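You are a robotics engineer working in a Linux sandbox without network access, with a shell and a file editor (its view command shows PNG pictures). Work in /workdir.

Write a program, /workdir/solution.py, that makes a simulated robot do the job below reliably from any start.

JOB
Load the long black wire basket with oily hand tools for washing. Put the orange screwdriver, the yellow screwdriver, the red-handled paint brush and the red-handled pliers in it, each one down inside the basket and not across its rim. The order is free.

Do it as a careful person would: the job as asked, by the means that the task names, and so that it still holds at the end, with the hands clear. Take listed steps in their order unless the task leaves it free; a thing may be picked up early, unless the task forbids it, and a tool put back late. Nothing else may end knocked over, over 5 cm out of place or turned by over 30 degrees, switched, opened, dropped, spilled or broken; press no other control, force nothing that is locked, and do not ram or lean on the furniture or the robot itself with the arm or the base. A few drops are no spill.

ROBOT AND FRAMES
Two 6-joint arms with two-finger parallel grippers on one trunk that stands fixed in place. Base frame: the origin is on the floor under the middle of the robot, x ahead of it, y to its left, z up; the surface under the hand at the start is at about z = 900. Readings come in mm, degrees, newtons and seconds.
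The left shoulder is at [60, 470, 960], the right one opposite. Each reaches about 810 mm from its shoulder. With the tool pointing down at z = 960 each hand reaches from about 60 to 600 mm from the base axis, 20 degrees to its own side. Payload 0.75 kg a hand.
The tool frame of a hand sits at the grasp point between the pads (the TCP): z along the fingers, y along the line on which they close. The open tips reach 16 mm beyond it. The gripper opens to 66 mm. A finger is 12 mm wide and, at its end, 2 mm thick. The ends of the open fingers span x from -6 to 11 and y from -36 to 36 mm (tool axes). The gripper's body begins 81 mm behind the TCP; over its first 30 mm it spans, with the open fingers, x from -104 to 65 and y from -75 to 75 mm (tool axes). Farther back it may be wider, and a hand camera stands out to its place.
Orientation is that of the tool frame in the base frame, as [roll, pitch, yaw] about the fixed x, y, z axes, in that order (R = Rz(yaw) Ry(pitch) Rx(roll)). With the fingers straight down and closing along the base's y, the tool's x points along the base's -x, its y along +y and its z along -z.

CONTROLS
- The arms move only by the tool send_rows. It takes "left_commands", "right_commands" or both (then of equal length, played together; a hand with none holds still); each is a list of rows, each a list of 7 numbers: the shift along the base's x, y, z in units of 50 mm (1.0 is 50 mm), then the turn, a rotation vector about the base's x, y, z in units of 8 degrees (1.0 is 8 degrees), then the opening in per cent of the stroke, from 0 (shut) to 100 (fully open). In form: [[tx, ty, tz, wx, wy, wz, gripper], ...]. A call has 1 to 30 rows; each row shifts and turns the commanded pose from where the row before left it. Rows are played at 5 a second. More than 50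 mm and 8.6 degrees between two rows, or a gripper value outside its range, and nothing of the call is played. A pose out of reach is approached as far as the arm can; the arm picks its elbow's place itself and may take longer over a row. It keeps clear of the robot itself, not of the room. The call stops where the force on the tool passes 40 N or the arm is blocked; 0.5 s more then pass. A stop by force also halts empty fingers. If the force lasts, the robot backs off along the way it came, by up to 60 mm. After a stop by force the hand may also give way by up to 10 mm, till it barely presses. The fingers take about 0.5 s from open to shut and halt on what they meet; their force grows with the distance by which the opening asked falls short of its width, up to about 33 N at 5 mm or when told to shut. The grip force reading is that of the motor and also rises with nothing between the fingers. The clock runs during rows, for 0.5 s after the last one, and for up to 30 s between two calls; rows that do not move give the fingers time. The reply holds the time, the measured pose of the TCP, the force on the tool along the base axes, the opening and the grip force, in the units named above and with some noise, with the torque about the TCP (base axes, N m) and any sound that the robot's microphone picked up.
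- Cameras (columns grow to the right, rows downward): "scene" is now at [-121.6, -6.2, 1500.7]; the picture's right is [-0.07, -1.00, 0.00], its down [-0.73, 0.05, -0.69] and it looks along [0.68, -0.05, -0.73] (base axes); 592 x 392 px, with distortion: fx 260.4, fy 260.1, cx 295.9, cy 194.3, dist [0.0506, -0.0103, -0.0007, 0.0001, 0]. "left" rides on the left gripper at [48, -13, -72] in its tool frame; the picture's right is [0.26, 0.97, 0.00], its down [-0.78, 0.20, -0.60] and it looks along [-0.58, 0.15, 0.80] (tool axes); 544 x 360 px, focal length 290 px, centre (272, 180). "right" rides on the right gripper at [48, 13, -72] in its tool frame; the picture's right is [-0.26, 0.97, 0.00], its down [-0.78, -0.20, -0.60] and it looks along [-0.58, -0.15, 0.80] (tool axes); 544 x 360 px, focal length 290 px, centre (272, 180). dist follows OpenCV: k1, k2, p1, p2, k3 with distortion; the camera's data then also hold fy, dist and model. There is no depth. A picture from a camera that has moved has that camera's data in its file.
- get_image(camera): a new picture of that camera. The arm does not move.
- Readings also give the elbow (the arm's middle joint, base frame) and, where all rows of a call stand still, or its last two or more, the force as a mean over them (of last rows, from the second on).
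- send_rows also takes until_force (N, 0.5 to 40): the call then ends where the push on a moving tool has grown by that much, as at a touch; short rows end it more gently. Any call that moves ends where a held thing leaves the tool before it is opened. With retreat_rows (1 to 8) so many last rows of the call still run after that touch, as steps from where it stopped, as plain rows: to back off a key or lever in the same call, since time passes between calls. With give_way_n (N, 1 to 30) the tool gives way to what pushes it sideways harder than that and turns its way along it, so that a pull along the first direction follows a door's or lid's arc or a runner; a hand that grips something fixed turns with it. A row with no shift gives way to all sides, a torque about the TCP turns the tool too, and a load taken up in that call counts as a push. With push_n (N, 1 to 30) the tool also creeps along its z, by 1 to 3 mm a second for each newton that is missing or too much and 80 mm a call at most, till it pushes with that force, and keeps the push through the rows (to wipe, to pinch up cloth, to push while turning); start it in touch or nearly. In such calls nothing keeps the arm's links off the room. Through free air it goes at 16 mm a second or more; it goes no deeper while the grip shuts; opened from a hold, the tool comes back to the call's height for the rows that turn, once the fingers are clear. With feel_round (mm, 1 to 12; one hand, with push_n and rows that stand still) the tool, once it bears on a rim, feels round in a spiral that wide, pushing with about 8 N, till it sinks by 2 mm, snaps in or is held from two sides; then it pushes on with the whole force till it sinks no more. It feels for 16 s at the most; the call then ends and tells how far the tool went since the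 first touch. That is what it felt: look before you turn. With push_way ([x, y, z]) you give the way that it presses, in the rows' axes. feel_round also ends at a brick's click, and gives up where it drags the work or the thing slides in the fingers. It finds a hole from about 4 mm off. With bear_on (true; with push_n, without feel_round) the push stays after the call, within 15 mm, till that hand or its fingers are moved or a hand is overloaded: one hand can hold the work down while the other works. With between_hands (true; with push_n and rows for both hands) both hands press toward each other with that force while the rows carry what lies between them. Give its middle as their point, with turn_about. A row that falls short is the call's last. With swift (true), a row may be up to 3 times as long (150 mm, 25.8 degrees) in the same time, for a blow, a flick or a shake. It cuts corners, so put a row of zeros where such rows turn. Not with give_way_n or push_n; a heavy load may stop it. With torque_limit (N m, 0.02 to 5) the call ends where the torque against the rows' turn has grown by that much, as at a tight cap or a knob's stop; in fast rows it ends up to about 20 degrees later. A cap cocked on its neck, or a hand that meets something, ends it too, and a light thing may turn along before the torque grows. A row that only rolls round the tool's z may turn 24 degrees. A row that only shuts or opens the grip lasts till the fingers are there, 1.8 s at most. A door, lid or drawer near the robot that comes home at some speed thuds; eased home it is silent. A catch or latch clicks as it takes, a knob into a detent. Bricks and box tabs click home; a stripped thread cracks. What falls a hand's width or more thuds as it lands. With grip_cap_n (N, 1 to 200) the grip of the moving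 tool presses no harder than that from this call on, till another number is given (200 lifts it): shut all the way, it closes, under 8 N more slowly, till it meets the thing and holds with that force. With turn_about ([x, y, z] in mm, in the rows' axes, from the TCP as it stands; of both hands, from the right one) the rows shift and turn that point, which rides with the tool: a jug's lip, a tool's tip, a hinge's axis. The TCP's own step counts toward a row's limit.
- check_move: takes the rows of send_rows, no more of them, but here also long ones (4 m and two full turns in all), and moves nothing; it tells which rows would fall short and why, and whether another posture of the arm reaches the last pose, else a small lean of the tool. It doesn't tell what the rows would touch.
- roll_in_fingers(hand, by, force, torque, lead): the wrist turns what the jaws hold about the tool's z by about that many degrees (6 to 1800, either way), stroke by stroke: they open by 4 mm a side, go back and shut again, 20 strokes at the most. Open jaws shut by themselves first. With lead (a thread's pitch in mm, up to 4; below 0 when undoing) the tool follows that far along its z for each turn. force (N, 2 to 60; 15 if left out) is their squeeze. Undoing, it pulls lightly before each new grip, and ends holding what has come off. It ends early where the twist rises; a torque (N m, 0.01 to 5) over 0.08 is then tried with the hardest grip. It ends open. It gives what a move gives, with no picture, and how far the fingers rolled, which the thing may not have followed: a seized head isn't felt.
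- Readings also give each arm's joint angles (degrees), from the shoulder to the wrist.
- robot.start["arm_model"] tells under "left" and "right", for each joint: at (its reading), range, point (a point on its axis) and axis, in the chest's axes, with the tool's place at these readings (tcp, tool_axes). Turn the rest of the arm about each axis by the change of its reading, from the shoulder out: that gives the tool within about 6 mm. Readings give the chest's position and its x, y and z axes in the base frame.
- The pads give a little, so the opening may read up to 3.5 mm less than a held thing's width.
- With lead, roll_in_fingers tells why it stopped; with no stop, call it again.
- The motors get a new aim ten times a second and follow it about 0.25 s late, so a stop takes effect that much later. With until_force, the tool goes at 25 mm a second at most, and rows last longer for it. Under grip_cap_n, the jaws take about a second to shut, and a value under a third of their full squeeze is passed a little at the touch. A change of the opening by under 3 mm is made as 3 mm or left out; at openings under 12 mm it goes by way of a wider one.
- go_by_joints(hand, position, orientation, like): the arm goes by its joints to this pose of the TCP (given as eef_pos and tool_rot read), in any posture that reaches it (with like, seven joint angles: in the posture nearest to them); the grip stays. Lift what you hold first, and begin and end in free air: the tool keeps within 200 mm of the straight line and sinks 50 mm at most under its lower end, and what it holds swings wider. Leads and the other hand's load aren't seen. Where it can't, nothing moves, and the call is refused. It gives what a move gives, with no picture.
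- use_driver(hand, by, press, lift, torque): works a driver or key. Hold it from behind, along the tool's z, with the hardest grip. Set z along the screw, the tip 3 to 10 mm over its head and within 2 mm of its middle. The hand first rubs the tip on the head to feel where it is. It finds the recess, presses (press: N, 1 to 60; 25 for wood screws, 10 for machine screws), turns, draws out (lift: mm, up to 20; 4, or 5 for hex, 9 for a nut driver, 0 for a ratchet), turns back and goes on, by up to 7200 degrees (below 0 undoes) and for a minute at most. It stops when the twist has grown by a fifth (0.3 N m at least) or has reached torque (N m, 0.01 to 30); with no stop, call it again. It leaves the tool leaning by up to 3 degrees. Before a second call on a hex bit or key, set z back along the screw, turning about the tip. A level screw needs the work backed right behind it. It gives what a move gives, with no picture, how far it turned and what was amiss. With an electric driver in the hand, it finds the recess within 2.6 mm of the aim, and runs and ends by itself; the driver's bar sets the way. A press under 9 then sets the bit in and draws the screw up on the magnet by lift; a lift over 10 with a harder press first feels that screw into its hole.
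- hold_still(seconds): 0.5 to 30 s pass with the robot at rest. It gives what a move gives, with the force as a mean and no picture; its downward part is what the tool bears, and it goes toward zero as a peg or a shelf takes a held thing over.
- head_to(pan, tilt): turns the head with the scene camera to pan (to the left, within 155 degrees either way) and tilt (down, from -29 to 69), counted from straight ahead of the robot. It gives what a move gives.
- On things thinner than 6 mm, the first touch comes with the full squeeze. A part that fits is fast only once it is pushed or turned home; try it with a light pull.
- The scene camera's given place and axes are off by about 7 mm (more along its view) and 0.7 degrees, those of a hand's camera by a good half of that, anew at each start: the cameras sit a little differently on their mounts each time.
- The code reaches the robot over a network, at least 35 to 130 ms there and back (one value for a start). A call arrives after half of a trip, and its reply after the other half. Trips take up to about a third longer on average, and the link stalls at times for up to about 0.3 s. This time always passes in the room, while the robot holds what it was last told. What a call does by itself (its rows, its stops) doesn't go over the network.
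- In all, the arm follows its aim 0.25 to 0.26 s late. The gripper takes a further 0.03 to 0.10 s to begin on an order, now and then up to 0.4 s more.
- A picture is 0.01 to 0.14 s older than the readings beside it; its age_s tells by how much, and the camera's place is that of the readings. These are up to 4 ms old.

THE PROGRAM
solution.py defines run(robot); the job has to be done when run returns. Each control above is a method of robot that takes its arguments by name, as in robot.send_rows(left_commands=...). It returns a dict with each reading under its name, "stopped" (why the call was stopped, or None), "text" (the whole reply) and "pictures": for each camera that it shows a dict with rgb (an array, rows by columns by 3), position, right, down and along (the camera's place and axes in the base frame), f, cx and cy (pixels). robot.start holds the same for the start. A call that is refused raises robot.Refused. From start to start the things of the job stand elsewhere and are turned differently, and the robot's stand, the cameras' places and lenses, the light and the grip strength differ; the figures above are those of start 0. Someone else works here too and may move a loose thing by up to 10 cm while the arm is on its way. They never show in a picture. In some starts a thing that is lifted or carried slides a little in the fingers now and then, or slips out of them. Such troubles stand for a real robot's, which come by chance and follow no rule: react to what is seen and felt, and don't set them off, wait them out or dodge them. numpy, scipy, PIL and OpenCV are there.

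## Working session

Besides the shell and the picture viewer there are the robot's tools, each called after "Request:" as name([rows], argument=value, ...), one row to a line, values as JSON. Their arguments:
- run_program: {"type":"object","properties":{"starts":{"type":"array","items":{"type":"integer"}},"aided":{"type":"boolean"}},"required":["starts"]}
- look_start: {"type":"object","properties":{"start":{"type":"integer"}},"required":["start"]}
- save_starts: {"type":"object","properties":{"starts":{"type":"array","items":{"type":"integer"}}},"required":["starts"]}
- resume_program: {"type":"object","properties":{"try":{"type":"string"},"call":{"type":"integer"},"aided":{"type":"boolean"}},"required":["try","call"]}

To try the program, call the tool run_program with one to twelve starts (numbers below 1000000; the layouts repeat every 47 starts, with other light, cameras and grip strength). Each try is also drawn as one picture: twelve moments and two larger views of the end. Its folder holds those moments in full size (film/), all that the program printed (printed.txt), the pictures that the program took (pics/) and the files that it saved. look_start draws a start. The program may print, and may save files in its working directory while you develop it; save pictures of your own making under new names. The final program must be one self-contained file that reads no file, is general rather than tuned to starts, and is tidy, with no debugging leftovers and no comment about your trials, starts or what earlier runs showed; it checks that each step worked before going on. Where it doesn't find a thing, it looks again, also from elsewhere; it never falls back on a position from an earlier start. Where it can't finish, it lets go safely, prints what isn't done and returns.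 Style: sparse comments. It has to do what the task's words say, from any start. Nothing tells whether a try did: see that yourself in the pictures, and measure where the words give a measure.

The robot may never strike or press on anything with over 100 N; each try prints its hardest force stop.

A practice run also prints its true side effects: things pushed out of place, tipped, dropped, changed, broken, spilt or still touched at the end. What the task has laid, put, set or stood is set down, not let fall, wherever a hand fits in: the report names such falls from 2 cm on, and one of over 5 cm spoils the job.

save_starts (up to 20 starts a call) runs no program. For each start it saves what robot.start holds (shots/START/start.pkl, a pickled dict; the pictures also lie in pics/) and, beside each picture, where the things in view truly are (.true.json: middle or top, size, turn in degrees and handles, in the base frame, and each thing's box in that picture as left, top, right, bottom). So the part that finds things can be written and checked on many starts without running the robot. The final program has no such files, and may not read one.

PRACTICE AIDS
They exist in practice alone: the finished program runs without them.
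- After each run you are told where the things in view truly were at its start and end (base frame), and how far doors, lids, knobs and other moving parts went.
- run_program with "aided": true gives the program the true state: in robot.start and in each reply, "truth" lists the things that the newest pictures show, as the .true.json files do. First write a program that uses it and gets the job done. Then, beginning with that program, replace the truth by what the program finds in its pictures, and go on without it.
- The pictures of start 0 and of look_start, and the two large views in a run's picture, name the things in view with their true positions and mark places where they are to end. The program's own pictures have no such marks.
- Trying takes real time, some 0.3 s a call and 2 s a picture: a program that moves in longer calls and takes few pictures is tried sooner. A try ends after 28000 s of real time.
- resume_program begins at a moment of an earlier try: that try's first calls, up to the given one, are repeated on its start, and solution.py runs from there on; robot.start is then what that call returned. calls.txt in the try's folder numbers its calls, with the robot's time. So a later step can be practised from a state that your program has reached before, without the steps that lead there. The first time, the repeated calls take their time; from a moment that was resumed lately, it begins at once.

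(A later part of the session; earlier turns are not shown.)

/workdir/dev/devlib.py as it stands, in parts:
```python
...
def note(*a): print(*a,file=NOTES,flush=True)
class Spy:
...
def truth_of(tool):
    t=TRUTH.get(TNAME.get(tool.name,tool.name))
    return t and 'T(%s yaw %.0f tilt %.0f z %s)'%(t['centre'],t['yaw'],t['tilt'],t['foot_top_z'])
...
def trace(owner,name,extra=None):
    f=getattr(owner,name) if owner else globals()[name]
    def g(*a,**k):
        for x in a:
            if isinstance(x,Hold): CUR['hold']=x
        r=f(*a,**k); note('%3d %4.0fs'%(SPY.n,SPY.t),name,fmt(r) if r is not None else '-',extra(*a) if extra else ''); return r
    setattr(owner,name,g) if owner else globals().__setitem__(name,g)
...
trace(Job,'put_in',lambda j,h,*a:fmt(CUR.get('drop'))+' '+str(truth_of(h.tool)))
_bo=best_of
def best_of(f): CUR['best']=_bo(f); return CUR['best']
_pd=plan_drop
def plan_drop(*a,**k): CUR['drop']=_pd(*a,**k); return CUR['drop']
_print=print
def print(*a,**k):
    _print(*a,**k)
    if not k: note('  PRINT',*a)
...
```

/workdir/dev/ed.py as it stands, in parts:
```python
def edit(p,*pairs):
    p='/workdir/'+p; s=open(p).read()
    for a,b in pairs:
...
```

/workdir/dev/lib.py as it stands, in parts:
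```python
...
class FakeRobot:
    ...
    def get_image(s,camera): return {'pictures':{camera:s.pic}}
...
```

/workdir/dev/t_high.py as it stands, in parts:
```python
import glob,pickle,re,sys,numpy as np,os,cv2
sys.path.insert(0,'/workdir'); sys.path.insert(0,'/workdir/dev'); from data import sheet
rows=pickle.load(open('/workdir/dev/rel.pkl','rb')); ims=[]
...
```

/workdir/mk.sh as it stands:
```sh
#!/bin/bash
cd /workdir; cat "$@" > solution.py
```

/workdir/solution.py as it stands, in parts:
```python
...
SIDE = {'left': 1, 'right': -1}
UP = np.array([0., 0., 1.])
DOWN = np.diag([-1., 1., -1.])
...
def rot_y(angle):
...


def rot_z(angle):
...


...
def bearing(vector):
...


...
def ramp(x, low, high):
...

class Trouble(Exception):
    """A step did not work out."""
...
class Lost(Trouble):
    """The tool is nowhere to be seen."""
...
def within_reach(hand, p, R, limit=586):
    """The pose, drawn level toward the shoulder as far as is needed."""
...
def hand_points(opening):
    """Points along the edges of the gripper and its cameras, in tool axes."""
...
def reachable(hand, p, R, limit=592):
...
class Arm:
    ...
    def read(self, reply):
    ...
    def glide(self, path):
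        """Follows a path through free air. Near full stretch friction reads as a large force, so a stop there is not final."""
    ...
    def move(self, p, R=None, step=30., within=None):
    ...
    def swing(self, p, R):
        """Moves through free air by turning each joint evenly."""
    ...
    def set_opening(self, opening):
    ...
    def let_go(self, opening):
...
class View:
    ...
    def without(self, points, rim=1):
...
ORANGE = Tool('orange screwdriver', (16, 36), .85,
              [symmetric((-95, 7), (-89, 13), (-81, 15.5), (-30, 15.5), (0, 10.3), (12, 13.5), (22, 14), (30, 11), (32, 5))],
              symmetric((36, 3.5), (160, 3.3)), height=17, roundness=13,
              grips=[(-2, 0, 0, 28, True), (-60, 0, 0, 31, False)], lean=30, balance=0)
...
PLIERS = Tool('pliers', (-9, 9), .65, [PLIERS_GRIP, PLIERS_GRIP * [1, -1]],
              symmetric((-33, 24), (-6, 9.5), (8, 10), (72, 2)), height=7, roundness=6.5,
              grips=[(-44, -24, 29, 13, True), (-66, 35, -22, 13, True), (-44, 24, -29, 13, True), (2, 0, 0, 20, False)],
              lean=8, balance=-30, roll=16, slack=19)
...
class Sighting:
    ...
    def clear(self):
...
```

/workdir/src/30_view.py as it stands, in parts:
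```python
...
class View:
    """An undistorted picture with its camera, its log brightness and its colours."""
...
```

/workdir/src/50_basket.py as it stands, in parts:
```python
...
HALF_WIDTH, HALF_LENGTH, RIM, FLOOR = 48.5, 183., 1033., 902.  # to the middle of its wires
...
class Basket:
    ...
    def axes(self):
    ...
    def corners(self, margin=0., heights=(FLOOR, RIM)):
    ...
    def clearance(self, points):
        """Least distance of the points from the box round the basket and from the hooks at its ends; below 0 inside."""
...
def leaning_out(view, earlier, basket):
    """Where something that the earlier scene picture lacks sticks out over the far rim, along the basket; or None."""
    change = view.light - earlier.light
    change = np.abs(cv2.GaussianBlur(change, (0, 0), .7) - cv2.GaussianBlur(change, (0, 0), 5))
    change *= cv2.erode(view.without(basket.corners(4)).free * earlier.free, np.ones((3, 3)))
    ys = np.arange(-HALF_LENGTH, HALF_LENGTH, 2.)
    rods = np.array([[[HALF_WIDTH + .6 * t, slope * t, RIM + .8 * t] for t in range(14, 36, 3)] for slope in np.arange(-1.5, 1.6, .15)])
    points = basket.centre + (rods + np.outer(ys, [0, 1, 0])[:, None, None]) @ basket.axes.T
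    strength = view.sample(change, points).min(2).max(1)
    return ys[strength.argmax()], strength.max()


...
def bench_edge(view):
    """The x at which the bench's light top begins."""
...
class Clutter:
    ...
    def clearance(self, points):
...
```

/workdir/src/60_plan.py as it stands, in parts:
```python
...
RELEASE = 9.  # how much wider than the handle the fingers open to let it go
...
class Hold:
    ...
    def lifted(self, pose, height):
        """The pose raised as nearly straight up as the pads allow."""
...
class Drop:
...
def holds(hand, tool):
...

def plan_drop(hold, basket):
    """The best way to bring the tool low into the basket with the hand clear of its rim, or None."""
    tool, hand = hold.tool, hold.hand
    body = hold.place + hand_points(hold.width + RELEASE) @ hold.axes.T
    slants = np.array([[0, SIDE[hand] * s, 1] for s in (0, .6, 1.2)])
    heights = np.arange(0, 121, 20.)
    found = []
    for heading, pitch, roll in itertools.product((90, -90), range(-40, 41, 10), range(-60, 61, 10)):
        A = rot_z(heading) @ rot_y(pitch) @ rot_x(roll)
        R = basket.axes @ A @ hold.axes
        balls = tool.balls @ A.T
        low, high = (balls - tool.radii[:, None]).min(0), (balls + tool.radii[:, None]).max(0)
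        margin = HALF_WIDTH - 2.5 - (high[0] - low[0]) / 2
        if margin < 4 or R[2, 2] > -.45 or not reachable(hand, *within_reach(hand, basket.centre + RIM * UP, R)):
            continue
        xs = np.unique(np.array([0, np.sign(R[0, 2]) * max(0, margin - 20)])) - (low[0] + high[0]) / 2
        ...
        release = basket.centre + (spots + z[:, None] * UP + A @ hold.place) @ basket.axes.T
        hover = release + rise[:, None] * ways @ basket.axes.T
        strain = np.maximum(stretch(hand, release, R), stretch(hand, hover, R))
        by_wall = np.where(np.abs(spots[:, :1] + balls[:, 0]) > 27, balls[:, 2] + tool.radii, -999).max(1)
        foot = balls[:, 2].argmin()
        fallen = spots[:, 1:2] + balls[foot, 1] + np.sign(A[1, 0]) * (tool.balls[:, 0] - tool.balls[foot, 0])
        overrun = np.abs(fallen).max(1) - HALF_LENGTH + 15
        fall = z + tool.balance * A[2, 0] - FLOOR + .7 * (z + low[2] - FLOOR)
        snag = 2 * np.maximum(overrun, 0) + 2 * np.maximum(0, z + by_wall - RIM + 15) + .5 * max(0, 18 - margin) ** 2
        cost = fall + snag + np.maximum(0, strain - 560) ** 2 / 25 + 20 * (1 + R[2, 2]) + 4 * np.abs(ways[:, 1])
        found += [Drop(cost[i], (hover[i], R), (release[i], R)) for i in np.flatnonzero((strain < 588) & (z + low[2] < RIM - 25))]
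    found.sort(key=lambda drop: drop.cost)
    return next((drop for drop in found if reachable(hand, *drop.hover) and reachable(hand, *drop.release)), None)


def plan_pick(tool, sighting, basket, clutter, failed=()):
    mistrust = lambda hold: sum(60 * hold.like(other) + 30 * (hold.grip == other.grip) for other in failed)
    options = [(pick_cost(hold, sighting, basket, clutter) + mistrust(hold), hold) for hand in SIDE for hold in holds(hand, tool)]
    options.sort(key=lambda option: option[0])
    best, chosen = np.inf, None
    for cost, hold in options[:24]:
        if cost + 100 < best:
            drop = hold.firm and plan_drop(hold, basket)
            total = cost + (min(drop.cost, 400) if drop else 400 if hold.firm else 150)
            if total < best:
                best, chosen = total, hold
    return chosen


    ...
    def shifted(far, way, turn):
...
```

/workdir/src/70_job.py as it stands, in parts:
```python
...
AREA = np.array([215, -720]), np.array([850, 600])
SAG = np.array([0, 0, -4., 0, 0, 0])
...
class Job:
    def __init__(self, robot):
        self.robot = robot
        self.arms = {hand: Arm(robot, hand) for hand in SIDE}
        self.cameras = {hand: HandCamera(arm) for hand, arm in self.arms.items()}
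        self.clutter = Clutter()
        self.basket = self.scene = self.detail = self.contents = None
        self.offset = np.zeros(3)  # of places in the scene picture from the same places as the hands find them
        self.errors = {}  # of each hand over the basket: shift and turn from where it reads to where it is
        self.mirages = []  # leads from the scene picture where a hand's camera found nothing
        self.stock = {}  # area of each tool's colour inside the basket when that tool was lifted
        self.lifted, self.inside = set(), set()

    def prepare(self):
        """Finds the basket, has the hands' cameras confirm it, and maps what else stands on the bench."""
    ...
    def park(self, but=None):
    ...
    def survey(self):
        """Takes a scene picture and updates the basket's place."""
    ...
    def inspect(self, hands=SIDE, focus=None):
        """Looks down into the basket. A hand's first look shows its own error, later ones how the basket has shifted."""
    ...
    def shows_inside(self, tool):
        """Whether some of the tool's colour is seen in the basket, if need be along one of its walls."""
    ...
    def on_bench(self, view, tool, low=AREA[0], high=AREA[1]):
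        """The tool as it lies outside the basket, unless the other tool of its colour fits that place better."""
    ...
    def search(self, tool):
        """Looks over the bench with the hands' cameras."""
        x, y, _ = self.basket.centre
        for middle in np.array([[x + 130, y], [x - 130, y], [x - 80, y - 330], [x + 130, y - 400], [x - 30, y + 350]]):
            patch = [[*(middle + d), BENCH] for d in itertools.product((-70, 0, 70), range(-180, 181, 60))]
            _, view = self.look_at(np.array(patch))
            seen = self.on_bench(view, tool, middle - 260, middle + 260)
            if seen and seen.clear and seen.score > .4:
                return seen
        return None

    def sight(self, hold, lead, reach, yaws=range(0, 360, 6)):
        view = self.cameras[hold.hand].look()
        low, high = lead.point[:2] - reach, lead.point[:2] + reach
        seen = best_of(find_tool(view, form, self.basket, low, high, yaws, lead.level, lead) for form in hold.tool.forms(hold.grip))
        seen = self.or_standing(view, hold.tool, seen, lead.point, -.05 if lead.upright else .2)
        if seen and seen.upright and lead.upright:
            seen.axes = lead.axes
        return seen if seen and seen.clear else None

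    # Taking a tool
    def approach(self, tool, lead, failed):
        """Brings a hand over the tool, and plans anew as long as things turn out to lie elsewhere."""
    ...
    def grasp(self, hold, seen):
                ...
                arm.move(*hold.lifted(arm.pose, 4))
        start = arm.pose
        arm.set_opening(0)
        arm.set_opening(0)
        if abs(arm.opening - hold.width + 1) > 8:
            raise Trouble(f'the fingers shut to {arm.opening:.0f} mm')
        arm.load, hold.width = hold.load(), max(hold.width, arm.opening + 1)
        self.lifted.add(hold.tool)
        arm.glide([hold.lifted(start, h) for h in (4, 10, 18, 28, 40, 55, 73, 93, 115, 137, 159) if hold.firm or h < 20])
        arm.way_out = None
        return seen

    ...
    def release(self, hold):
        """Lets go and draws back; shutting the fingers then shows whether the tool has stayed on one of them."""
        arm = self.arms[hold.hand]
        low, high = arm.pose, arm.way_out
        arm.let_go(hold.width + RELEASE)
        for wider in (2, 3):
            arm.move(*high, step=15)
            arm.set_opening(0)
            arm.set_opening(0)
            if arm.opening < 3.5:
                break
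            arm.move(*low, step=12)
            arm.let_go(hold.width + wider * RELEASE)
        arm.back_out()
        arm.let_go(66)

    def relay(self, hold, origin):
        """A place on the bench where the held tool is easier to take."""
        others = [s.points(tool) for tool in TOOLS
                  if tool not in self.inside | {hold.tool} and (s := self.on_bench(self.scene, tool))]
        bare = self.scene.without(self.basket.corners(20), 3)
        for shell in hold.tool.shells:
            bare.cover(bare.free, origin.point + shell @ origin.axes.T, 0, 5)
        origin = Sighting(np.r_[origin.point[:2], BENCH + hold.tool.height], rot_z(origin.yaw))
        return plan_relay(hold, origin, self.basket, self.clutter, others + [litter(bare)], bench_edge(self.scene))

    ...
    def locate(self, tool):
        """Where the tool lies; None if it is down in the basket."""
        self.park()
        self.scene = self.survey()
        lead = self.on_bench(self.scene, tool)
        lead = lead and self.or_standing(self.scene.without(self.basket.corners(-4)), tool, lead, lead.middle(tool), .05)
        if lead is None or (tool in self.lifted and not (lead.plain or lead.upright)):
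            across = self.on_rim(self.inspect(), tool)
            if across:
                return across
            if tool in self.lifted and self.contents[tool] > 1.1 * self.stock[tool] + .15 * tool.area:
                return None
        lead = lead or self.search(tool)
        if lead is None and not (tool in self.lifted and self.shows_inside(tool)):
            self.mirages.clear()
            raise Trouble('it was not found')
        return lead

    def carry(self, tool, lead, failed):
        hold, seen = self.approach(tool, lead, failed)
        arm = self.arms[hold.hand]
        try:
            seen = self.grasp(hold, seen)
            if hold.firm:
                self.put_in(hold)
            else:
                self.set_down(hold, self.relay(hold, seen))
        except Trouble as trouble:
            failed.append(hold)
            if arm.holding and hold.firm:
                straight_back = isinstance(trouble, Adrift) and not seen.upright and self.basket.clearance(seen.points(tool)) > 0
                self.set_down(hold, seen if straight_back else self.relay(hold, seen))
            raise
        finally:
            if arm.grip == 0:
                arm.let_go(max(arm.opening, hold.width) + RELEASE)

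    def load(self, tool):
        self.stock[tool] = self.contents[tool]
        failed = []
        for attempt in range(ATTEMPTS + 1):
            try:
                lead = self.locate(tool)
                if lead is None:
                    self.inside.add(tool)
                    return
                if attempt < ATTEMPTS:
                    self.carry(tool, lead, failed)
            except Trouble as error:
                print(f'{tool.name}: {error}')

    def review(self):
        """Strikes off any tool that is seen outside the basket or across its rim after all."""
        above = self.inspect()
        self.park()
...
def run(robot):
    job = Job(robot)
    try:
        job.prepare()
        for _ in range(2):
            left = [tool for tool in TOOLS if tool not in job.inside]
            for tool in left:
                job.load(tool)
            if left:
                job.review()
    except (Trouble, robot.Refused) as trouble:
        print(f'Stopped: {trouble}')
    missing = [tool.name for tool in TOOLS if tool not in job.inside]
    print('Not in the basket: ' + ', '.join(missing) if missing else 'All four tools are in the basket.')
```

View /workdir/pics/z.png

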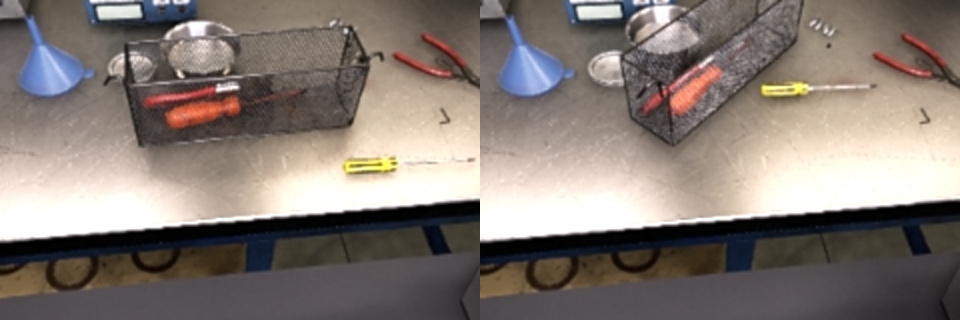

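```bash
cd /workdir && python3 - <<'EOF'
import sys
sys.path.insert(0,'/workdir/dev'); from ed import edit
edit('src/50_basket.py',
('''    rods = np.array([[[HALF_WIDTH + .6 * t, slope * t, RIM + .8 * t] for t in range(14, 36, 3)] for slope in np.arange(-1.5, 1.6, .15)])
''','''    rods = np.array([[[HALF_WIDTH + .6 * t, slant * t, RIM + .8 * t] for t in range(14, 36, 3)]
                     for slant in np.arange(-1.5, 1.6, .15)])
'''),
('''    return ys[strength.argmax()], strength.max()
''','''    return ys[strength.argmax()] if strength.max() > .11 else None
'''))
edit('src/60_plan.py',
('''        snag = 2 * np.maximum(overrun, 0) + 2 * np.maximum(0, z + by_wall - RIM + 15) + .5 * max(0, 18 - margin) ** 2
''','''        _, along, up = tool.balance * A[:, 0] - balls[foot]
        steep = max(0, bearing((abs(along), up)) - 45)  # with its weight over its foot it may stay standing
        snag = 2 * np.maximum(overrun, 0) + 2 * np.maximum(0, z + by_wall - RIM + 15) + .5 * max(0, 18 - margin) ** 2 + 6 * steep
'''),
('''def plan_pick(''','''def plan_lift(hold, start, basket, clutter, edge):
    """Poses that raise the tool and, as far as there is room, bring it in from the bench's edge."""
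    heights = np.array([4, 10, 18, 28, 40, 55, 73, 93, 115, 137, 159])
    points = np.vstack([hand_points(hold.width), hold.load()]) @ start[1].T
    if not hold.firm:
        return [hold.lifted(start, h) for h in heights[:3]]

    def path(inward):
        return [hold.lifted((start[0] + [inward * ramp(h, 10, 100), 0, 0], start[1]), h) for h in heights]

    def room(poses):
        swept = np.vstack([p + points for p, _ in poses[2:]])
        return min(basket.clearance(swept), clutter.clearance(swept).min(), 28)

    straight = path(0)
    paths = (path(inward) for inward in np.arange(edge + 110 - straight[-1][0][0], 5, -10))
    return next((poses for poses in paths if room(poses) >= room(straight) and all(reachable(hold.hand, *p, 597) for p in poses)),
                straight)


def plan_stroke(basket, y):
    """A hand and the ends of its stroke over the far rim that tips over what leans out at y; or None."""
    options = []
    for hand, way, heading, tilt, roll in itertools.product(SIDE, (-1, 1), range(-60, 61, 15), (35, 45, 55), range(0, 360, 30)):
        R = rot_z(basket.yaw + heading) @ rot_y(-tilt) @ DOWN @ rot_z(roll)
        ends = [basket.centre + basket.axes @ [HALF_WIDTH + 32, y + way * d, RIM + 12] - 16 * R[:, 2] for d in (-60, 120)]
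        if ends[0][2] + (hand_points(0) @ R[2]).min() > RIM + 8 and all(reachable(hand, p, R) for p in ends):
            options.append((max(0, way * y + 130 - HALF_LENGTH) + abs(heading) / 2 - tilt, hand, ends, R))
    return min(options, key=lambda option: option[0])[1:] if options else None


def plan_pick('''))
edit('src/70_job.py',
('''        self.lifted, self.inside = set(), set()
''','''        self.lifted, self.released, self.leaning, self.inside = set(), set(), set(), set()
'''),
('''        arm.glide([hold.lifted(start, h) for h in (4, 10, 18, 28, 40, 55, 73, 93, 115, 137, 159) if hold.firm or h < 20])
''','''        self.released.discard(hold.tool)
        arm.glide(plan_lift(hold, start, self.basket, self.clutter, bench_edge(self.scene)))
'''),
('''        arm.let_go(hold.width + RELEASE)
        for wider''','''        self.released.add(hold.tool)
        arm.let_go(hold.width + RELEASE)
        for wider'''),
('''    def relay(self''','''    def tip_in(self, tool, earlier):
        """Strokes along the rim with shut fingers as long as the tool is seen leaning out over it."""
        for strokes in range(4):
            self.park()
            y = leaning_out(self.survey(), earlier, self.basket)
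            if y is None:
                return self.leaning.discard(tool)
            self.leaning.add(tool)
            stroke = strokes < 3 and plan_stroke(self.basket, y)
            if not stroke:
                raise Trouble('it leans out over the rim')
            hand, ends, R = stroke
            arm, error = self.arms[hand], self.errors.get(hand, SAG)[:3]
            arm.set_opening(0)
            arm.swing(*within_reach(hand, ends[0] + 80 * UP, R))
            for p in ends:
                arm.move(p - error, R, step=10, within=3.)

    def relay(self'''),
('''        if lead is None and not (tool in self.lifted and self.shows_inside(tool)):
            self.mirages.clear()
            raise Trouble('it was not found')
''','''        if lead is None and not (tool in self.released and self.shows_inside(tool)):
            self.mirages.clear()
            raise Lost('it was not found')
'''),
('''        hold, seen = self.approach(tool, lead, failed)
        arm''','''        earlier = self.scene.without(self.basket.corners(4)).without(lead.points(tool), 7)
        hold, seen = self.approach(tool, lead, failed)
        arm'''),
('''                arm.let_go(max(arm.opening, hold.width) + RELEASE)

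''','''                arm.let_go(max(arm.opening, hold.width) + RELEASE)
        if tool in self.released:
            self.tip_in(tool, earlier)

'''),
('''        failed = []
        for attempt''','''        failed, misses = [], 0
        for attempt'''),
('''                print(f'{tool.name}: {error}')
''','''                print(f'{tool.name}: {error}')
                misses += isinstance(error, Lost)
                if misses == 2:
                    return
'''),
('''    missing = [tool.name for tool in TOOLS if tool not in job.inside]
    print('Not in the basket: ' ''','''    missing = [tool.name for tool in TOOLS if tool not in job.inside - job.leaning]
    print('Not down in the basket: ' '''))
edit('dev/devlib.py',
('''_bo=best_of''','''trace(None,'leaning_out'); trace(None,'plan_stroke'); trace(Job,'tip_in',lambda j,t,e:str(truth_of(t)))
_pl=plan_lift
def plan_lift(hold,start,basket,clutter,edge):
    r=_pl(hold,start,basket,clutter,edge); note('%3d LIFT'%SPY.n,start[0].round(),'->',r[-1][0].round(),'straight',hold.lifted(start,159)[0].round(),'edge',edge); return r
_bo=best_of'''))
EOF
cat > dev/stand.py <<'EOF'


TOOLS_ALL=TOOLS
_pd2=plan_drop
import inspect as _i
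def _steep_source():
    import sys
    src=open(__file__ if '__file__' in globals() else 'solution.py').read()
    a=src.index('def plan_drop(hold, basket):'); b=src.index('def plan_lift(')
    return src[a:b].replace('def plan_drop','def _pd_steep').replace('+ 6 * steep','+ 120 * (pitch > -45)').replace('range(-40, 41, 10)','range(-60, 41, 10)')
exec(_steep_source())
_pd_plain=_pd
def _pd(hold,basket): return (_pd_steep if hold.tool is PLIERS else _pd_plain)(hold,basket)
TOOLS=ORANGE,PLIERS
EOF
./mk.sh src/*.py && awk 'length>132' solution.py; python3 - <<'EOF'
import sys,time; sys.path.insert(0,'/workdir')
from solution import *
np.set_printoptions(precision=0,suppress=True)
for c in ((445,-130),(445,-30),(495,-80),(495,-30),(545,20)):
    b=Basket(np.array([*c,0.]),0.); o=[]
    for y in (-120,-60,0,60,120):
        s=plan_stroke(b,y); o.append(s and (s[0][0],int(np.sign(s[1][1][1]-s[1][0][1])),(s[2][:,2]*10).round().astype(int).tolist()))
    print(c,o)
for tool in TOOLS:
    for h in list(holds('right',tool)):
        if h.effort<1 or (tool is PLIERS and h.effort<75 and h.effort>69.9 and h.effort<70.5):
            d=plan_drop(h,Basket(np.array([445,-80,0.]),0.))
            if d: A=d.release[1]@h.axes.T; print(tool.name,h.grip[:2],'cost %.0f nose up %.0f roll %.0f'%(d.cost,np.degrees(np.arcsin(A[2,0])),np.degrees(np.arctan2(A[2,1],A[2,2]))))
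EOF
```

```text
(445, -130) [('r', 1, [7, 0, -7]), ('r', 1, [7, 0, -7]), ('r', -1, [7, 0, -7]), ('r', -1, [7, 2, -7]), None]
(445, -30) [('r', 1, [7, 0, -7]), ('r', -1, [7, 0, -7]), ('r', -1, [6, 4, -7]), ('l', 1, [6, -4, -7]), ('l', -1, [6, -4, -7])]
(495, -80) [('r', 1, [7, 0, -7]), ('r', -1, [7, 0, -7]), ('r', -1, [6, 4, -7]), None, None]
(495, -30) [('r', 1, [6, 4, -7]), ('r', -1, [6, 4, -7]), None, None, ('l', 1, [6, -4, -7])]
(545, 20) [None, None, None, None, ('l', 1, [6, -4, -7])]
yellow screwdriver (0, 0) cost 154 nose up -40 roll 10
yellow screwdriver (0, 0) cost 154 nose up -40 roll 10
orange screwdriver (-2, 0) cost 157 nose up -40 roll 0
orange screwdriver (-2, 0) cost 164 nose up -40 roll 10
paint brush (5, 0) cost 135 nose up -40 roll 0
paint brush (5, 0) cost 137 nose up -40 roll 0
pliers (-44, -24) cost 264 nose up 20 roll 60
pliers (-44, -24) cost 213 nose up 20 roll -60
pliers (-44, -24) cost 181 nose up 20 roll -60
pliers (-44, -24) cost 181 nose up 20 roll -60
pliers (-44, -24) cost 216 nose up 10 roll -60
pliers (-44, -24) cost 255 nose up -40 roll 60
pliers (-66, 35) cost 209 nose up -20 roll 60
pliers (-66, 35) cost 200 nose up -20 roll 60
```

```bash
cd /workdir && python3 - <<'EOF'
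import sys
sys.path.insert(0,'/workdir/dev'); from ed import edit
edit('src/60_plan.py',
('''[HALF_WIDTH + 32, y + way * d, RIM + 12] - 16 * R[:, 2] for d in (-60, 120)]''','''[HALF_WIDTH + 26, y + way * d, RIM + 12] - 16 * R[:, 2] for d in (-45, 110)]'''),
('''all(reachable(hand, p, R) for p in ends)''','''all(reachable(hand, p, R, 598) for p in ends)'''),
('''(35, 45, 55), range(0, 360, 30))''','''(35, 45, 49), range(0, 360, 15))'''))
EOF
./mk.sh src/*.py && awk 'length>132' solution.py; python3 - <<'EOF'
import sys,time; sys.path.insert(0,'/workdir')
from solution import *
for c in ((445,-130),(445,-30),(495,-80),(495,-30),(545,20)):
    b=Basket(np.array([*c,0.]),0.); o=[]; t=time.time()
    for y in (-120,-60,-20,0,20,60,120):
        s=plan_stroke(b,y); o.append(s and (s[0][0],int(np.sign(s[1][1][1]-s[1][0][1]))))
    print(c,o,round((time.time()-t)/7,2))
EOF
./mk.sh src/*.py dev/devlib.py dev/stand.py && python3 -c "
import runpy,os; os.chdir('/workdir'); g=runpy.run_path('solution.py'); print(g['TOOLS'][1].name)"; rm -f notes.txt
```

```text
(445, -130) [('r', 1), ('r', 1), ('r', -1), ('r', -1), ('r', -1), ('r', -1), ('r', -1)] 1.38
(445, -30) [('r', 1), ('r', -1), ('r', -1), ('r', -1), ('r', -1), ('l', 1), ('l', -1)] 1.34
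(495, -80) [('r', 1), ('r', -1), ('r', -1), ('r', -1), ('r', -1), ('r', -1), ('l', 1)] 1.32
(495, -30) [('r', 1), ('r', -1), ('r', -1), ('r', -1), None, ('l', 1), ('l', -1)] 1.26
(545, 20) [('r', -1), None, None, None, None, ('l', 1), ('l', -1)] 1.21
pliers
```

```bash
cd /workdir && sed -i '/^TOOLS=ORANGE/d;/^TOOLS_ALL/d' dev/stand.py && ./mk.sh src/*.py dev/devlib.py dev/stand.py
```

```text
(no output)
```

Request:
run_program(starts=[246,248,251,252,249,255], aided=true)

```text
start 246: the program ran to its end; ended at 1361 s after 720 calls; force stops 0; side effects: yellow driver is still touched; picture: runs/049_start246/film.png
truly, at the start (base frame, mm): orange screwdriver middle [274.0, -35.0, 920.0], turned -101.0 degrees; yellow screwdriver middle [305.0, -294.0, 913.0], turned -124.0 degrees; paint brush middle [358.0, 292.0, 908.0], turned 92.0 degrees; ring pliers middle [611.0, -451.0, 906.0], turned -103.0 degrees; hex key middle [404.0, -434.0, 902.0], turned -175.0 degrees; shift solenoid middle [472.0, -660.0, 1011.0], turned -158.0 degrees; shift solenoid middle [486.0, -692.0, 1011.0], turned -158.0 degrees; shift solenoid middle [496.0, -720.0, 1011.0], turned -158.0 degrees; shift solenoid middle [506.0, -751.0, 1011.0], turned -158.0 degrees; pliers handle middle [588.0, -494.0, 906.0], turned to -0.0 degrees (shut 0.0, open 24.0); valve body middle [454.0, -775.0, 1010.0], turned -158.0 degrees; clutch drum middle [421.0, -759.0, 940.0], turned -90.0 degrees; funnel middle [580.0, 240.0, 962.0], turned -90.0 degrees
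truly, at the end (base frame, mm): orange screwdriver middle [457.0, -70.0, 923.0], turned 77.0 degrees; yellow screwdriver middle [160.0, -376.0, 840.0], turned -77.0 degrees; paint brush middle [462.0, -28.0, 931.0], turned 99.0 degrees; ring pliers middle [434.0, -111.0, 937.0], turned -24.0 degrees; shift solenoid middle [472.0, -660.0, 1011.0], turned -158.0 degrees; shift solenoid middle [486.0, -692.0, 1011.0], turned -158.0 degrees; valve body middle [454.0, -775.0, 1010.0], turned -158.0 degrees; shift solenoid middle [496.0, -720.0, 1011.0], turned -158.0 degrees; clutch drum middle [421.0, -759.0, 940.0], turned -90.0 degrees; hex key middle [404.0, -434.0, 902.0], turned -175.0 degrees; shift solenoid middle [506.0, -751.0, 1011.0], turned -158.0 degrees; shift solenoid middle [518.0, -782.0, 1011.0], turned -158.0 degrees; shift solenoid middle [536.0, -838.0, 1011.0], turned -158.0 degrees
truly, parts that move: pliers handle turns from 0 (shut) to 24 (open) degrees: -0 at the start, -0 to 4.1 on the way, 4.1 at the end; test key slides from 0 (shut) to 2 (open) mm: -0 at the start, -0 to -0 on the way, -0 at the end; tester on key slides from 0 (shut) to 2 (open) mm: -0 at the start, -0 to -0 on the way, -0 at the end; pump hub bush slides from 0 (shut) to 15 (open) mm: 0 at the start, 0 to 0 on the way, 0 at the end
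yellow screwdriver: stopped in row 1 (right hand): the held thing left the tool; the commanded pose is now the measured one
yellow screwdriver: it is no longer under the hand
yellow screwdriver: it was not seen from above
yellow screwdriver: it is no longer under the hand
yellow screwdriver: it is no longer under the hand
yellow screwdriver: it is no longer under the hand
yellow screwdriver: it was not seen from above
yellow screwdriver: it is no longer under the hand
yellow screwdriver: it is no longer under the hand
yellow screwdriver: the bench was not felt
yellow screwdriver: it is no longer under the hand
yellow screwdriver: it was not seen from above
yellow screwdriver: the bench was not felt
yellow screwdriver: it was not seen from above
Not down in the basket: yellow screwdriver

start 248: the program ran to its end; ended at 546 s after 412 calls; force stops 0; side effects: none; picture: runs/049_start248/film.png
truly, at the start (base frame, mm): orange screwdriver middle [389.0, -15.0, 920.0], turned -84.0 degrees; yellow screwdriver middle [334.0, -347.0, 913.0], turned 97.0 degrees; paint brush middle [462.0, 262.0, 908.0], turned 57.0 degrees; ring pliers middle [539.0, -526.0, 906.0], turned -77.0 degrees; hex key middle [454.0, -434.0, 902.0], turned -175.0 degrees; mesh basket middle [495.0, -80.0, 972.0], turned -90.0 degrees
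truly, at the end (base frame, mm): orange screwdriver middle [459.0, -48.0, 920.0], turned 93.0 degrees; yellow screwdriver middle [505.0, -126.0, 914.0], turned 104.0 degrees; paint brush middle [507.0, -12.0, 923.0], turned -96.0 degrees; ring pliers middle [494.0, -138.0, 938.0], turned 25.0 degrees; shift solenoid middle [522.0, -660.0, 1011.0], turned -158.0 degrees; shift solenoid middle [536.0, -692.0, 1011.0], turned -158.0 degrees; clutch drum middle [471.0, -759.0, 940.0], turned -90.0 degrees; valve body middle [504.0, -775.0, 1010.0], turned -158.0 degrees; hex key middle [454.0, -434.0, 902.0], turned -175.0 degrees; shift solenoid middle [546.0, -720.0, 1011.0], turned -158.0 degrees; shift solenoid middle [556.0, -751.0, 1011.0], turned -158.0 degrees
truly, parts that move: pliers handle turns from 0 (shut) to 24 (open) degrees: -0 at the start, -0 to 0.8 on the way, 0.4 at the end; bath heat key slides from 0 (shut) to 2 (open) mm: -0 at the start, -0 to -0 on the way, -0 at the end; bath start key slides from 0 (shut) to 2 (open) mm: -0 at the start, -0 to -0 on the way, -0 at the end; tester on key slides from 0 (shut) to 2 (open) mm: -0 at the start, -0 to -0 on the way, -0 at the end; test key slides from 0 (shut) to 2 (open) mm: -0 at the start, -0 to -0 on the way, -0 at the end; pump hub bush slides from 0 (shut) to 15 (open) mm: 0 at the start, 0 to 0 on the way, 0 at the end
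yellow screwdriver: stopped in row 6 (right hand): the held thing left the tool; the commanded pose is now the measured one
orange screwdriver: stopped in row 11 (right hand): the held thing left the tool; the commanded pose is now the measured one
pliers: it is no longer under the hand
All four tools are in the basket.

start 251: the program ran to its end; ended at 423 s after 300 calls; force stops 1, the hardest at 40 N; side effects: none; picture: runs/049_start251/film.png
truly, at the start (base frame, mm): orange screwdriver middle [299.0, -21.0, 920.0], turned -114.0 degrees; mesh basket top [445.0, -80.0, 905.0], turned -90.0 degrees; yellow screwdriver middle [328.0, -391.0, 913.0], turned -97.0 degrees; paint brush middle [360.0, 288.0, 908.0], turned -13.0 degrees; ring pliers middle [477.0, -502.0, 906.0], turned -4.0 degrees; mesh basket middle [445.0, -80.0, 972.0], turned -90.0 degrees; hex key middle [404.0, -434.0, 902.0], turned -175.0 degrees; funnel middle [580.0, 240.0, 962.0], turned -90.0 degrees
truly, at the end (base frame, mm): orange screwdriver middle [475.0, -43.0, 945.0], turned 90.0 degrees; yellow screwdriver middle [475.0, -33.0, 914.0], turned 78.0 degrees; paint brush middle [416.0, -82.0, 928.0], turned 83.0 degrees; ring pliers middle [445.0, -134.0, 951.0], turned -25.0 degrees; shift solenoid middle [472.0, -660.0, 1011.0], turned -158.0 degrees; shift solenoid middle [486.0, -692.0, 1011.0], turned -158.0 degrees; valve body middle [454.0, -775.0, 1010.0], turned -158.0 degrees; shift solenoid middle [496.0, -720.0, 1011.0], turned -158.0 degrees; clutch drum middle [421.0, -759.0, 940.0], turned -90.0 degrees; hex key middle [404.0, -434.0, 902.0], turned -175.0 degrees; shift solenoid middle [506.0, -751.0, 1011.0], turned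 -158.0 degrees; shift solenoid middle [518.0, -782.0, 1011.0], turned -158.0 degrees
truly, parts that move: pliers handle turns from 0 (shut) to 24 (open) degrees: -0 at the start, -0 to 4 on the way, 4 at the end; tester on key slides from 0 (shut) to 2 (open) mm: -0 at the start, -0 to -0 on the way, -0 at the end; test key slides from 0 (shut) to 2 (open) mm: -0 at the start, -0 to -0 on the way, -0 at the end; pump hub bush slides from 0 (shut) to 15 (open) mm: 0 at the start, 0 to 0 on the way, 0 at the end
yellow screwdriver: it is no longer under the hand
All four tools are in the basket.

start 252: the program ran to its end; ended at 408 s after 303 calls; force stops 0; side effects: none; picture: runs/049_start252/film.png
truly, at the start (base frame, mm): orange screwdriver middle [285.0, 12.0, 920.0], turned 102.0 degrees; mesh basket top [421.0, -62.0, 905.0], turned -91.0 degrees; yellow screwdriver middle [285.0, -368.0, 913.0], turned 76.0 degrees; paint brush middle [362.0, 343.0, 908.0], turned 179.0 degrees; ring pliers middle [543.0, -509.0, 906.0], turned 48.0 degrees; mesh basket middle [421.0, -62.0, 972.0], turned -91.0 degrees; hex key middle [404.0, -434.0, 902.0], turned -175.0 degrees; funnel middle [580.0, 240.0, 962.0], turned -90.0 degrees
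truly, at the end (base frame, mm): orange screwdriver middle [415.0, -47.0, 923.0], turned -104.0 degrees; mesh basket top [421.0, -62.0, 905.0], turned -91.0 degrees; yellow screwdriver middle [406.0, -50.0, 915.0], turned 100.0 degrees; paint brush middle [444.0, -63.0, 932.0], turned 93.0 degrees; ring pliers middle [431.0, -117.0, 936.0], turned 164.0 degrees; shift solenoid middle [472.0, -660.0, 1011.0], turned -158.0 degrees; shift solenoid middle [486.0, -692.0, 1011.0], turned -158.0 degrees; valve body middle [454.0, -775.0, 1010.0], turned -158.0 degrees; shift solenoid middle [496.0, -720.0, 1011.0], turned -158.0 degrees; clutch drum middle [421.0, -759.0, 940.0], turned -90.0 degrees; hex key middle [404.0, -434.0, 902.0], turned -175.0 degrees; shift solenoid middle [506.0, -751.0, 1011.0], turned -158.0 degrees; shift solenoid middle [518.0, -782.0, 1011.0], turned -158.0 degrees; shift solenoid middle [536.0, -839.0, 1011.0], turned -158.0 degrees
truly, parts that move: pliers handle turns from 0 (shut) to 24 (open) degrees: -0 at the start, -0 to 8.9 on the way, 3.9 at the end; tester on key slides from 0 (shut) to 2 (open) mm: -0 at the start, -0 to -0 on the way, -0 at the end; test key slides from 0 (shut) to 2 (open) mm: -0 at the start, -0 to -0 on the way, -0 at the end; pump hub bush slides from 0 (shut) to 15 (open) mm: 0 at the start, 0 to 0 on the way, 0 at the end; bath start key slides from 0 (shut) to 2 (open) mm: -0 at the start, -0 to -0 on the way, -0 at the end; bath heat key slides from 0 (shut) to 2 (open) mm: -0 at the start, -0 to -0 on the way, -0 at the end
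paint brush: it is no longer under the hand
All four tools are in the basket.

start 249: the program ran to its end; ended at 441 s after 303 calls; force stops 0; side effects: none; picture: runs/049_start249/film.png
truly, at the start (base frame, mm): orange screwdriver middle [376.0, -95.0, 920.0], turned 104.0 degrees; yellow screwdriver middle [382.0, -419.0, 913.0], turned 114.0 degrees; paint brush middle [376.0, 214.0, 908.0], turned -167.0 degrees; ring pliers middle [652.0, -527.0, 906.0], turned 64.0 degrees; hex key middle [454.0, -434.0, 902.0], turned -175.0 degrees; mesh basket middle [495.0, -80.0, 972.0], turned -90.0 degrees
truly, at the end (base frame, mm): orange screwdriver middle [528.0, -89.0, 917.0], turned -86.0 degrees; mesh basket top [495.0, -80.0, 905.0], turned -90.0 degrees; yellow screwdriver middle [456.0, -17.0, 911.0], turned -97.0 degrees; paint brush middle [486.0, -104.0, 918.0], turned 96.0 degrees; ring pliers middle [490.0, -104.0, 931.0], turned -18.0 degrees; shift solenoid middle [522.0, -660.0, 1011.0], turned -158.0 degrees; shift solenoid middle [536.0, -692.0, 1011.0], turned -158.0 degrees; clutch drum middle [471.0, -759.0, 940.0], turned -90.0 degrees; valve body middle [504.0, -775.0, 1010.0], turned -158.0 degrees; hex key middle [454.0, -434.0, 902.0], turned -175.0 degrees; shift solenoid middle [546.0, -720.0, 1011.0], turned -158.0 degrees; shift solenoid middle [556.0, -751.0, 1011.0], turned -158.0 degrees
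truly, parts that move: pliers handle turns from 0 (shut) to 24 (open) degrees: -0 at the start, -0 to 7.8 on the way, 3.8 at the end; bath heat key slides from 0 (shut) to 2 (open) mm: -0 at the start, -0 to -0 on the way, -0 at the end; tester on key slides from 0 (shut) to 2 (open) mm: -0 at the start, -0 to -0 on the way, -0 at the end; bath start key slides from 0 (shut) to 2 (open) mm: -0 at the start, -0 to -0 on the way, -0 at the end; test key slides from 0 (shut) to 2 (open) mm: -0 at the start, -0 to -0 on the way, -0 at the end; probe arm turns from -9 (shut) to 106 (open) degrees: 106 at the start, 106 to 106 on the way, 106 at the end; pump hub bush slides from 0 (shut) to 15 (open) mm: 0 at the start, 0 to 0 on the way, 0 at the end
All four tools are in the basket.

start 255: the program ran to its end; ended at 454 s after 326 calls; force stops 1, the hardest at 44 N; side effects: none; picture: runs/049_start255/film.png
truly, at the start (base frame, mm): orange screwdriver middle [281.0, -73.0, 920.0], turned -91.0 degrees; mesh basket top [445.0, -130.0, 905.0], turned -90.0 degrees; yellow screwdriver middle [293.0, -424.0, 913.0], turned -53.0 degrees; paint brush middle [397.0, 263.0, 908.0], turned -65.0 degrees; ring pliers middle [540.0, -539.0, 906.0], turned -102.0 degrees; mesh basket middle [445.0, -130.0, 972.0], turned -90.0 degrees; hex key middle [404.0, -484.0, 902.0], turned -175.0 degrees; pump hub bush middle [600.0, 690.0, 945.0], slid to 0.0 (shut 0.0, open 15.0); pump hub middle [600.0, 690.0, 920.0], turned -90.0 degrees
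truly, at the end (base frame, mm): orange screwdriver middle [467.0, -174.0, 924.0], turned -94.0 degrees; mesh basket top [445.0, -130.0, 905.0], turned -90.0 degrees; yellow screwdriver middle [438.0, -129.0, 915.0], turned 96.0 degrees; paint brush middle [431.0, -71.0, 920.0], turned -94.0 degrees; ring pliers middle [446.0, -104.0, 941.0], turned 160.0 degrees; shift solenoid middle [472.0, -710.0, 1011.0], turned -158.0 degrees; shift solenoid middle [486.0, -742.0, 1011.0], turned -158.0 degrees; hex key middle [404.0, -484.0, 902.0], turned -175.0 degrees; shift solenoid middle [496.0, -770.0, 1011.0], turned -158.0 degrees; valve body middle [454.0, -825.0, 1010.0], turned -158.0 degrees; clutch drum middle [421.0, -809.0, 940.0], turned -90.0 degrees; shift solenoid middle [506.0, -801.0, 1011.0], turned -158.0 degrees; shift solenoid middle [518.0, -832.0, 1011.0], turned -158.0 degrees
truly, parts that move: pump hub bush slides from 0 (shut) to 15 (open) mm: 0 at the start, 0 to 0 on the way, 0 at the end; pliers handle turns from 0 (shut) to 24 (open) degrees: -0 at the start, -0 to 7.9 on the way, 3.1 at the end; tester on key slides from 0 (shut) to 2 (open) mm: -0 at the start, -0 to -0 on the way, -0 at the end; test key slides from 0 (shut) to 2 (open) mm: -0 at the start, -0 to -0 on the way, -0 at the end; sun gear bush slides from 0 (shut) to 15 (open) mm: 0 at the start, 0 to 0 on the way, 0 at the end
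orange screwdriver: stopped in row 9 (right hand): the held thing left the tool; the commanded pose is now the measured one
All four tools are in the basket.
```

```bash
cd /workdir && grep -v fit_to runs/049_start246/notes.txt | sed -n '5,50p' | sed -E 's/ seen [0-9.]+//; s/ st [0-9]+//; s/\.( |\])/\1/g; s/ +/ /g' | cut -c1-170; for s in 248 251 252 249 255 246; do echo == $s; grep -E "LIFT|plan_stroke|leaning_out [^-]|leaning_out -[0-9]|tip_in.*|STOP" runs/049_start$s/notes.txt | grep -v "tip_in" | sed -E 's/\.( |\])/\1/g; s/ +/ /g' | cut -c1-130; done
```

```text
 14 39s plan_pick H(right yel t-22 l0 - g0) S([ 326 -259 912] -126 m 0.90 f 0.69 sc 1.50)
 18 46s sight S([ 340 -279 911] -119 m 0.97 f 0.90 sc 2.27) 
 21 49s sight S([ 329 -273 910] -119 m 1.00 f 0.65 sc 1.49) 
 26 54s sight S([ 326 -267 908] -118 m 1.00 f 0.51 sc 1.21) 
 29 56s sight S([ 325 -264 909] -117 m 1.00 f 0.54 sc 1.33) 
 39 64s touch_down - p[ 324 -269 913] op 40.2 g0 F[0.5, -0.8, 15.4] exp 914
 40 64s sight S([ 324 -263 906] -117 m 1.00 f 0.55 sc 1.34) 
 42 LIFT [ 324 -269 913] -> [ 324 -269 1072] straight [ 324 -269 1072] edge 228.0
 43 69s grasp S([ 325 -264 909] -117 m 1.00 f 0.54 sc 1.33) p[ 325 -266 1070] op 17.3 g0 F[0.5, 1.6, -8.4]
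 STOP call 45 stopped in row 1 (right hand): the held thing left the tool [([325.4, -265.9, 1071.6], [-1.9, -0.9, -2.8], 400)]
 PRINT yellow screwdriver: stopped in row 1 (right hand): the held thing left the tool; the commanded pose is now the measured one
 53 86s inspect B([445 -76] 0.8 0.73) offset [ 9.3 -5.8 -9.5] contents [0, 0, 0, 0]
 53 86s on_rim - 
 61 107s search S([ 166 -231 911] 102 m 0.77 f 0.56 sc 1.36) 
 61 107s locate S([ 166 -231 911] 102 m 0.77 f 0.56 sc 1.36) yellow screwdriver T([161.0, -376.0, 840.0] yaw -77 tilt 178 z [824.0, 856.0])
 61 107s plan_pick H(right yel t-33 l0 + g0) S([ 166 -231 911] 102 m 0.77 f 0.56 sc 1.36)
 67 125s sight S([ 177 -348 910] -74 m 0.59 f 0.45 sc 1.41) 
 67 125s plan_pick H(right yel t-33 l0 + g0) S([ 177 -348 910] -74 m 0.59 f 0.45 sc 1.41)
 72 138s sight S([ 166 -320 910] -73 m 0.73 f 0.61 sc 1.80) 
 76 142s sight S([ 161 -312 907] -70 m 0.66 f 0.42 sc 1.52) 
 78 143s sight - 
 PRINT yellow screwdriver: it is no longer under the hand
 85 161s inspect B([444 -76] 0.8 0.73) offset [ 9.3 -5.8 -9.5] contents [0, 0, 0, 0]
 85 161s on_rim - 
 93 182s search S([ 165 -231 911] 102 m 0.71 f 0.57 sc 1.35) 
 93 182s locate S([ 165 -231 911] 102 m 0.71 f 0.57 sc 1.35) yellow screwdriver T([161.0, -376.0, 840.0] yaw -77 tilt 178 z [824.0, 856.0])
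 93 182s plan_pick H(right yel t22 l0 - g0) S([ 165 -231 911] 102 m 0.71 f 0.57 sc 1.35)
 99 203s sight - 
 PRINT yellow screwdriver: it was not seen from above
104 218s inspect B([444 -76] 0.8 0.73) offset [ 9.3 -5.8 -9.5] contents [0, 0, 0, 0]
104 218s on_rim - 
112 239s search S([ 165 -231 911] 102 m 0.71 f 0.56 sc 1.34) 
112 239s locate S([ 165 -231 911] 102 m 0.71 f 0.56 sc 1.34) yellow screwdriver T([161.0, -376.0, 840.0] yaw -77 tilt 178 z [824.0, 856.0])
112 239s plan_pick H(right yel t-0 l0 - g0) S([ 165 -231 911] 102 m 0.71 f 0.56 sc 1.34)
118 260s sight S([ 179 -356 912] -75 m 1.00 f 0.14 sc 0.50) 
118 260s plan_pick H(right yel t-0 l0 - g0) S([ 179 -356 912] -75 m 1.00 f 0.14 sc 0.50)
123 271s sight S([ 178 -331 910] -74 m 0.98 f 0.61 sc 1.36) 
127 275s sight S([ 173 -323 911] -78 m 0.62 f 0.38 sc 0.81) 
132 280s sight S([ 171 -318 911] -85 m 0.49 f 0.25 sc 0.50) 
134 281s sight - 
 PRINT yellow screwdriver: it is no longer under the hand
140 296s inspect B([445 -76] 0.9 0.73) offset [ 9.3 -5.8 -9.5] contents [0, 0, 0, 0]
140 296s on_rim - 
148 317s search S([ 166 -230 911] 102 m 0.69 f 0.57 sc 1.32) 
148 317s locate S([ 166 -230 911] 102 m 0.69 f 0.57 sc 1.32) yellow screwdriver T([161.0, -376.0, 840.0] yaw -77 tilt 178 z [824.0, 856.0])
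148 317s plan_pick H(right yel t-0 l0 + g0) S([ 166 -230 911] 102 m 0.69 f 0.57 sc 1.32)
== 248
 43 LIFT [ 338 -390 916] -> [ 386 -390 1075] straight [ 337 -390 1075] edge 276.0
 STOP call 44 stopped in row 6 (right hand): the held thing left the tool [([353.9, -390.5, 960.5], [-4.4, -0.4, -1.0], 352)]
 78 LIFT [ 340 -394 913] -> [ 386 -394 1072] straight [ 339 -394 1072] edge 276.0
159 LIFT [383 25 923] -> [ 337 19 1082] straight [ 337 19 1082] edge 276.0
 STOP call 160 stopped in row 11 (right hand): the held thing left the tool [([350.5, 27.9, 1035.5], [10.2, 20.2, 9.5], 582)]
202 LIFT [361 -3 922] -> [ 350 -19 1081] straight [ 350 -19 1081] edge 279.0
276 LIFT [447 231 920] -> [ 441 235 1079] straight [ 441 235 1079] edge 276.0
369 LIFT [ 586 -505 919] -> [ 586 -505 1078] straight [ 586 -505 1078] edge 276.0
== 251
 STOP call 62 stopped in row 1 (right hand): at 40 N [([345.3, -285.9, 906.2], [-2.2, -1.0, -2.1], 300)]
 64 LIFT [ 345 -287 906] -> [ 324 -288 1066] straight [ 324 -288 1066] edge 228.0
131 LIFT [309 14 919] -> [ 310 14 1078] straight [ 310 14 1078] edge 228.0
192 LIFT [331 292 916] -> [ 338 293 1075] straight [ 332 293 1075] edge 228.0
261 LIFT [ 515 -482 922] -> [ 515 -483 1081] straight [ 515 -483 1081] edge 228.0
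== 252
 40 LIFT [ 270 -412 911] -> [ 318 -412 1070] straight [ 269 -412 1070] edge 228.0
118 LIFT [292 -15 920] -> [ 252 -26 1079] straight [ 252 -26 1079] edge 228.0
201 LIFT [374 432 916] -> [ 374 432 1075] straight [ 374 432 1075] edge 228.0
263 LIFT [ 560 -476 919] -> [ 560 -475 1078] straight [ 560 -475 1078] edge 228.0
== 249
 44 LIFT [ 397 -453 917] -> [ 397 -453 1076] straight [ 397 -453 1076] edge 279.0
122 LIFT [ 382 -125 923] -> [ 341 -138 1082] straight [ 341 -138 1082] edge 279.0
187 LIFT [400 219 916] -> [ 400 219 1075] straight [ 400 219 1075] edge 279.0
263 LIFT [ 656 -493 916] -> [ 645 -482 1075] straight [ 645 -482 1075] edge 279.0
== 255
 STOP call 41 stopped in row 1 (right hand): at 44 N [([276.0, -399.6, 922.0], [1.0, 2.4, 1.1], 261)]
 43 LIFT [ 278 -398 922] -> [ 338 -398 1081] straight [ 278 -398 1081] edge 228.0
111 LIFT [290 -42 919] -> [ 287 -57 1078] straight [ 282 -55 1078] edge 228.0
 STOP call 112 stopped in row 9 (right hand): the held thing left the tool [([294.7, -40.1, 999.7], [8.4, 15.9, 6.4], 571)]
156 LIFT [287 -74 920] -> [ 298 -74 1079] straight [ 292 -74 1079] edge 228.0
223 LIFT [384 298 919] -> [ 383 297 1078] straight [ 383 297 1078] edge 228.0
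286 LIFT [ 546 -572 918] -> [ 529 -568 1077] straight [ 529 -568 1077] edge 228.0
== 246
 42 LIFT [ 324 -269 913] -> [ 324 -269 1072] straight [ 324 -269 1072] edge 228.0
 STOP call 45 stopped in row 1 (right hand): the held thing left the tool [([325.4, -265.9, 1071.6], [-1.9, -0.9, -2.8], 400)]
273 LIFT [282 6 915] -> [ 298 6 1074] straight [ 282 6 1074] edge 228.0
333 LIFT [363 268 915] -> [ 362 268 1074] straight [ 362 268 1074] edge 228.0
394 LIFT [ 610 -485 915] -> [ 609 -485 1074] straight [ 609 -485 1074] edge 228.0
```

```bash
cd /workdir && python3 - <<'EOF'
import sys,re
sys.path.insert(0,'/workdir/dev'); from ed import edit
s=open('src/60_plan.py').read()
a=s.index('def plan_lift('); b=s.index('def plan_stroke(')
s=s[:a]+'''def plan_lift(hold, start, basket, clutter, edge):
    """Poses that raise the tool and, as far as there is room, bring it in from the bench's edge."""
    (foot, R), poses, nudge = start, [], np.array([4, 0, 0])
    points = np.vstack([hand_points(hold.width), hold.load()]) @ R.T
    for height in (4, 10, 18, 28, 40, 55, 73, 93, 115, 137, 159):
        for _ in range(min(height // 12, 6)):
            p, _ = hold.lifted((foot + nudge, R), height)
            room = min(basket.clearance(p + points), clutter.clearance(p + points).min())
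            if p[0] > edge + 125 or room < 24 or not reachable(hold.hand, p, R, 597):
                break
            foot = foot + nudge
        poses.append(hold.lifted((foot, R), height))
    return poses if hold.firm else poses[:3]


'''+s[b:]
open('src/60_plan.py','w').write(s)
edit('src/70_job.py',
('''            seen = self.on_bench(view, tool, middle - 260, middle + 260)
''','''            seen = self.on_bench(view, tool, np.maximum(middle - 260, AREA[0]), middle + 260)
'''),
('''        return seen if seen and seen.clear else None
''','''        return seen if seen and seen.clear and seen.point[0] > bench_edge(self.scene) - 25 else None
'''))
EOF
cat > dev/tip.py <<'EOF'


def _run(robot):
    import json
    robot.start=dict(robot.start,pictures={h:robot.get_image(camera=h)['pictures'][h] for h in SIDE})
    job=Job(robot); job.prepare()
    p='/workdir/runs/046_start248/pics/260_scene'; j=json.load(open(p+'.json')); j['rgb']=cv2.imread(p+'.png')[...,::-1]
    earlier=View(j).shifted(-job.offset).without(job.basket.corners(4))
    job.tip_in(PLIERS,earlier); job.inspect(); job.park(); job.survey()
    print(truth_of(PLIERS),job.leaning)
EOF
./mk.sh src/*.py dev/devlib.py dev/tip.py
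```

```text
(no output)
```

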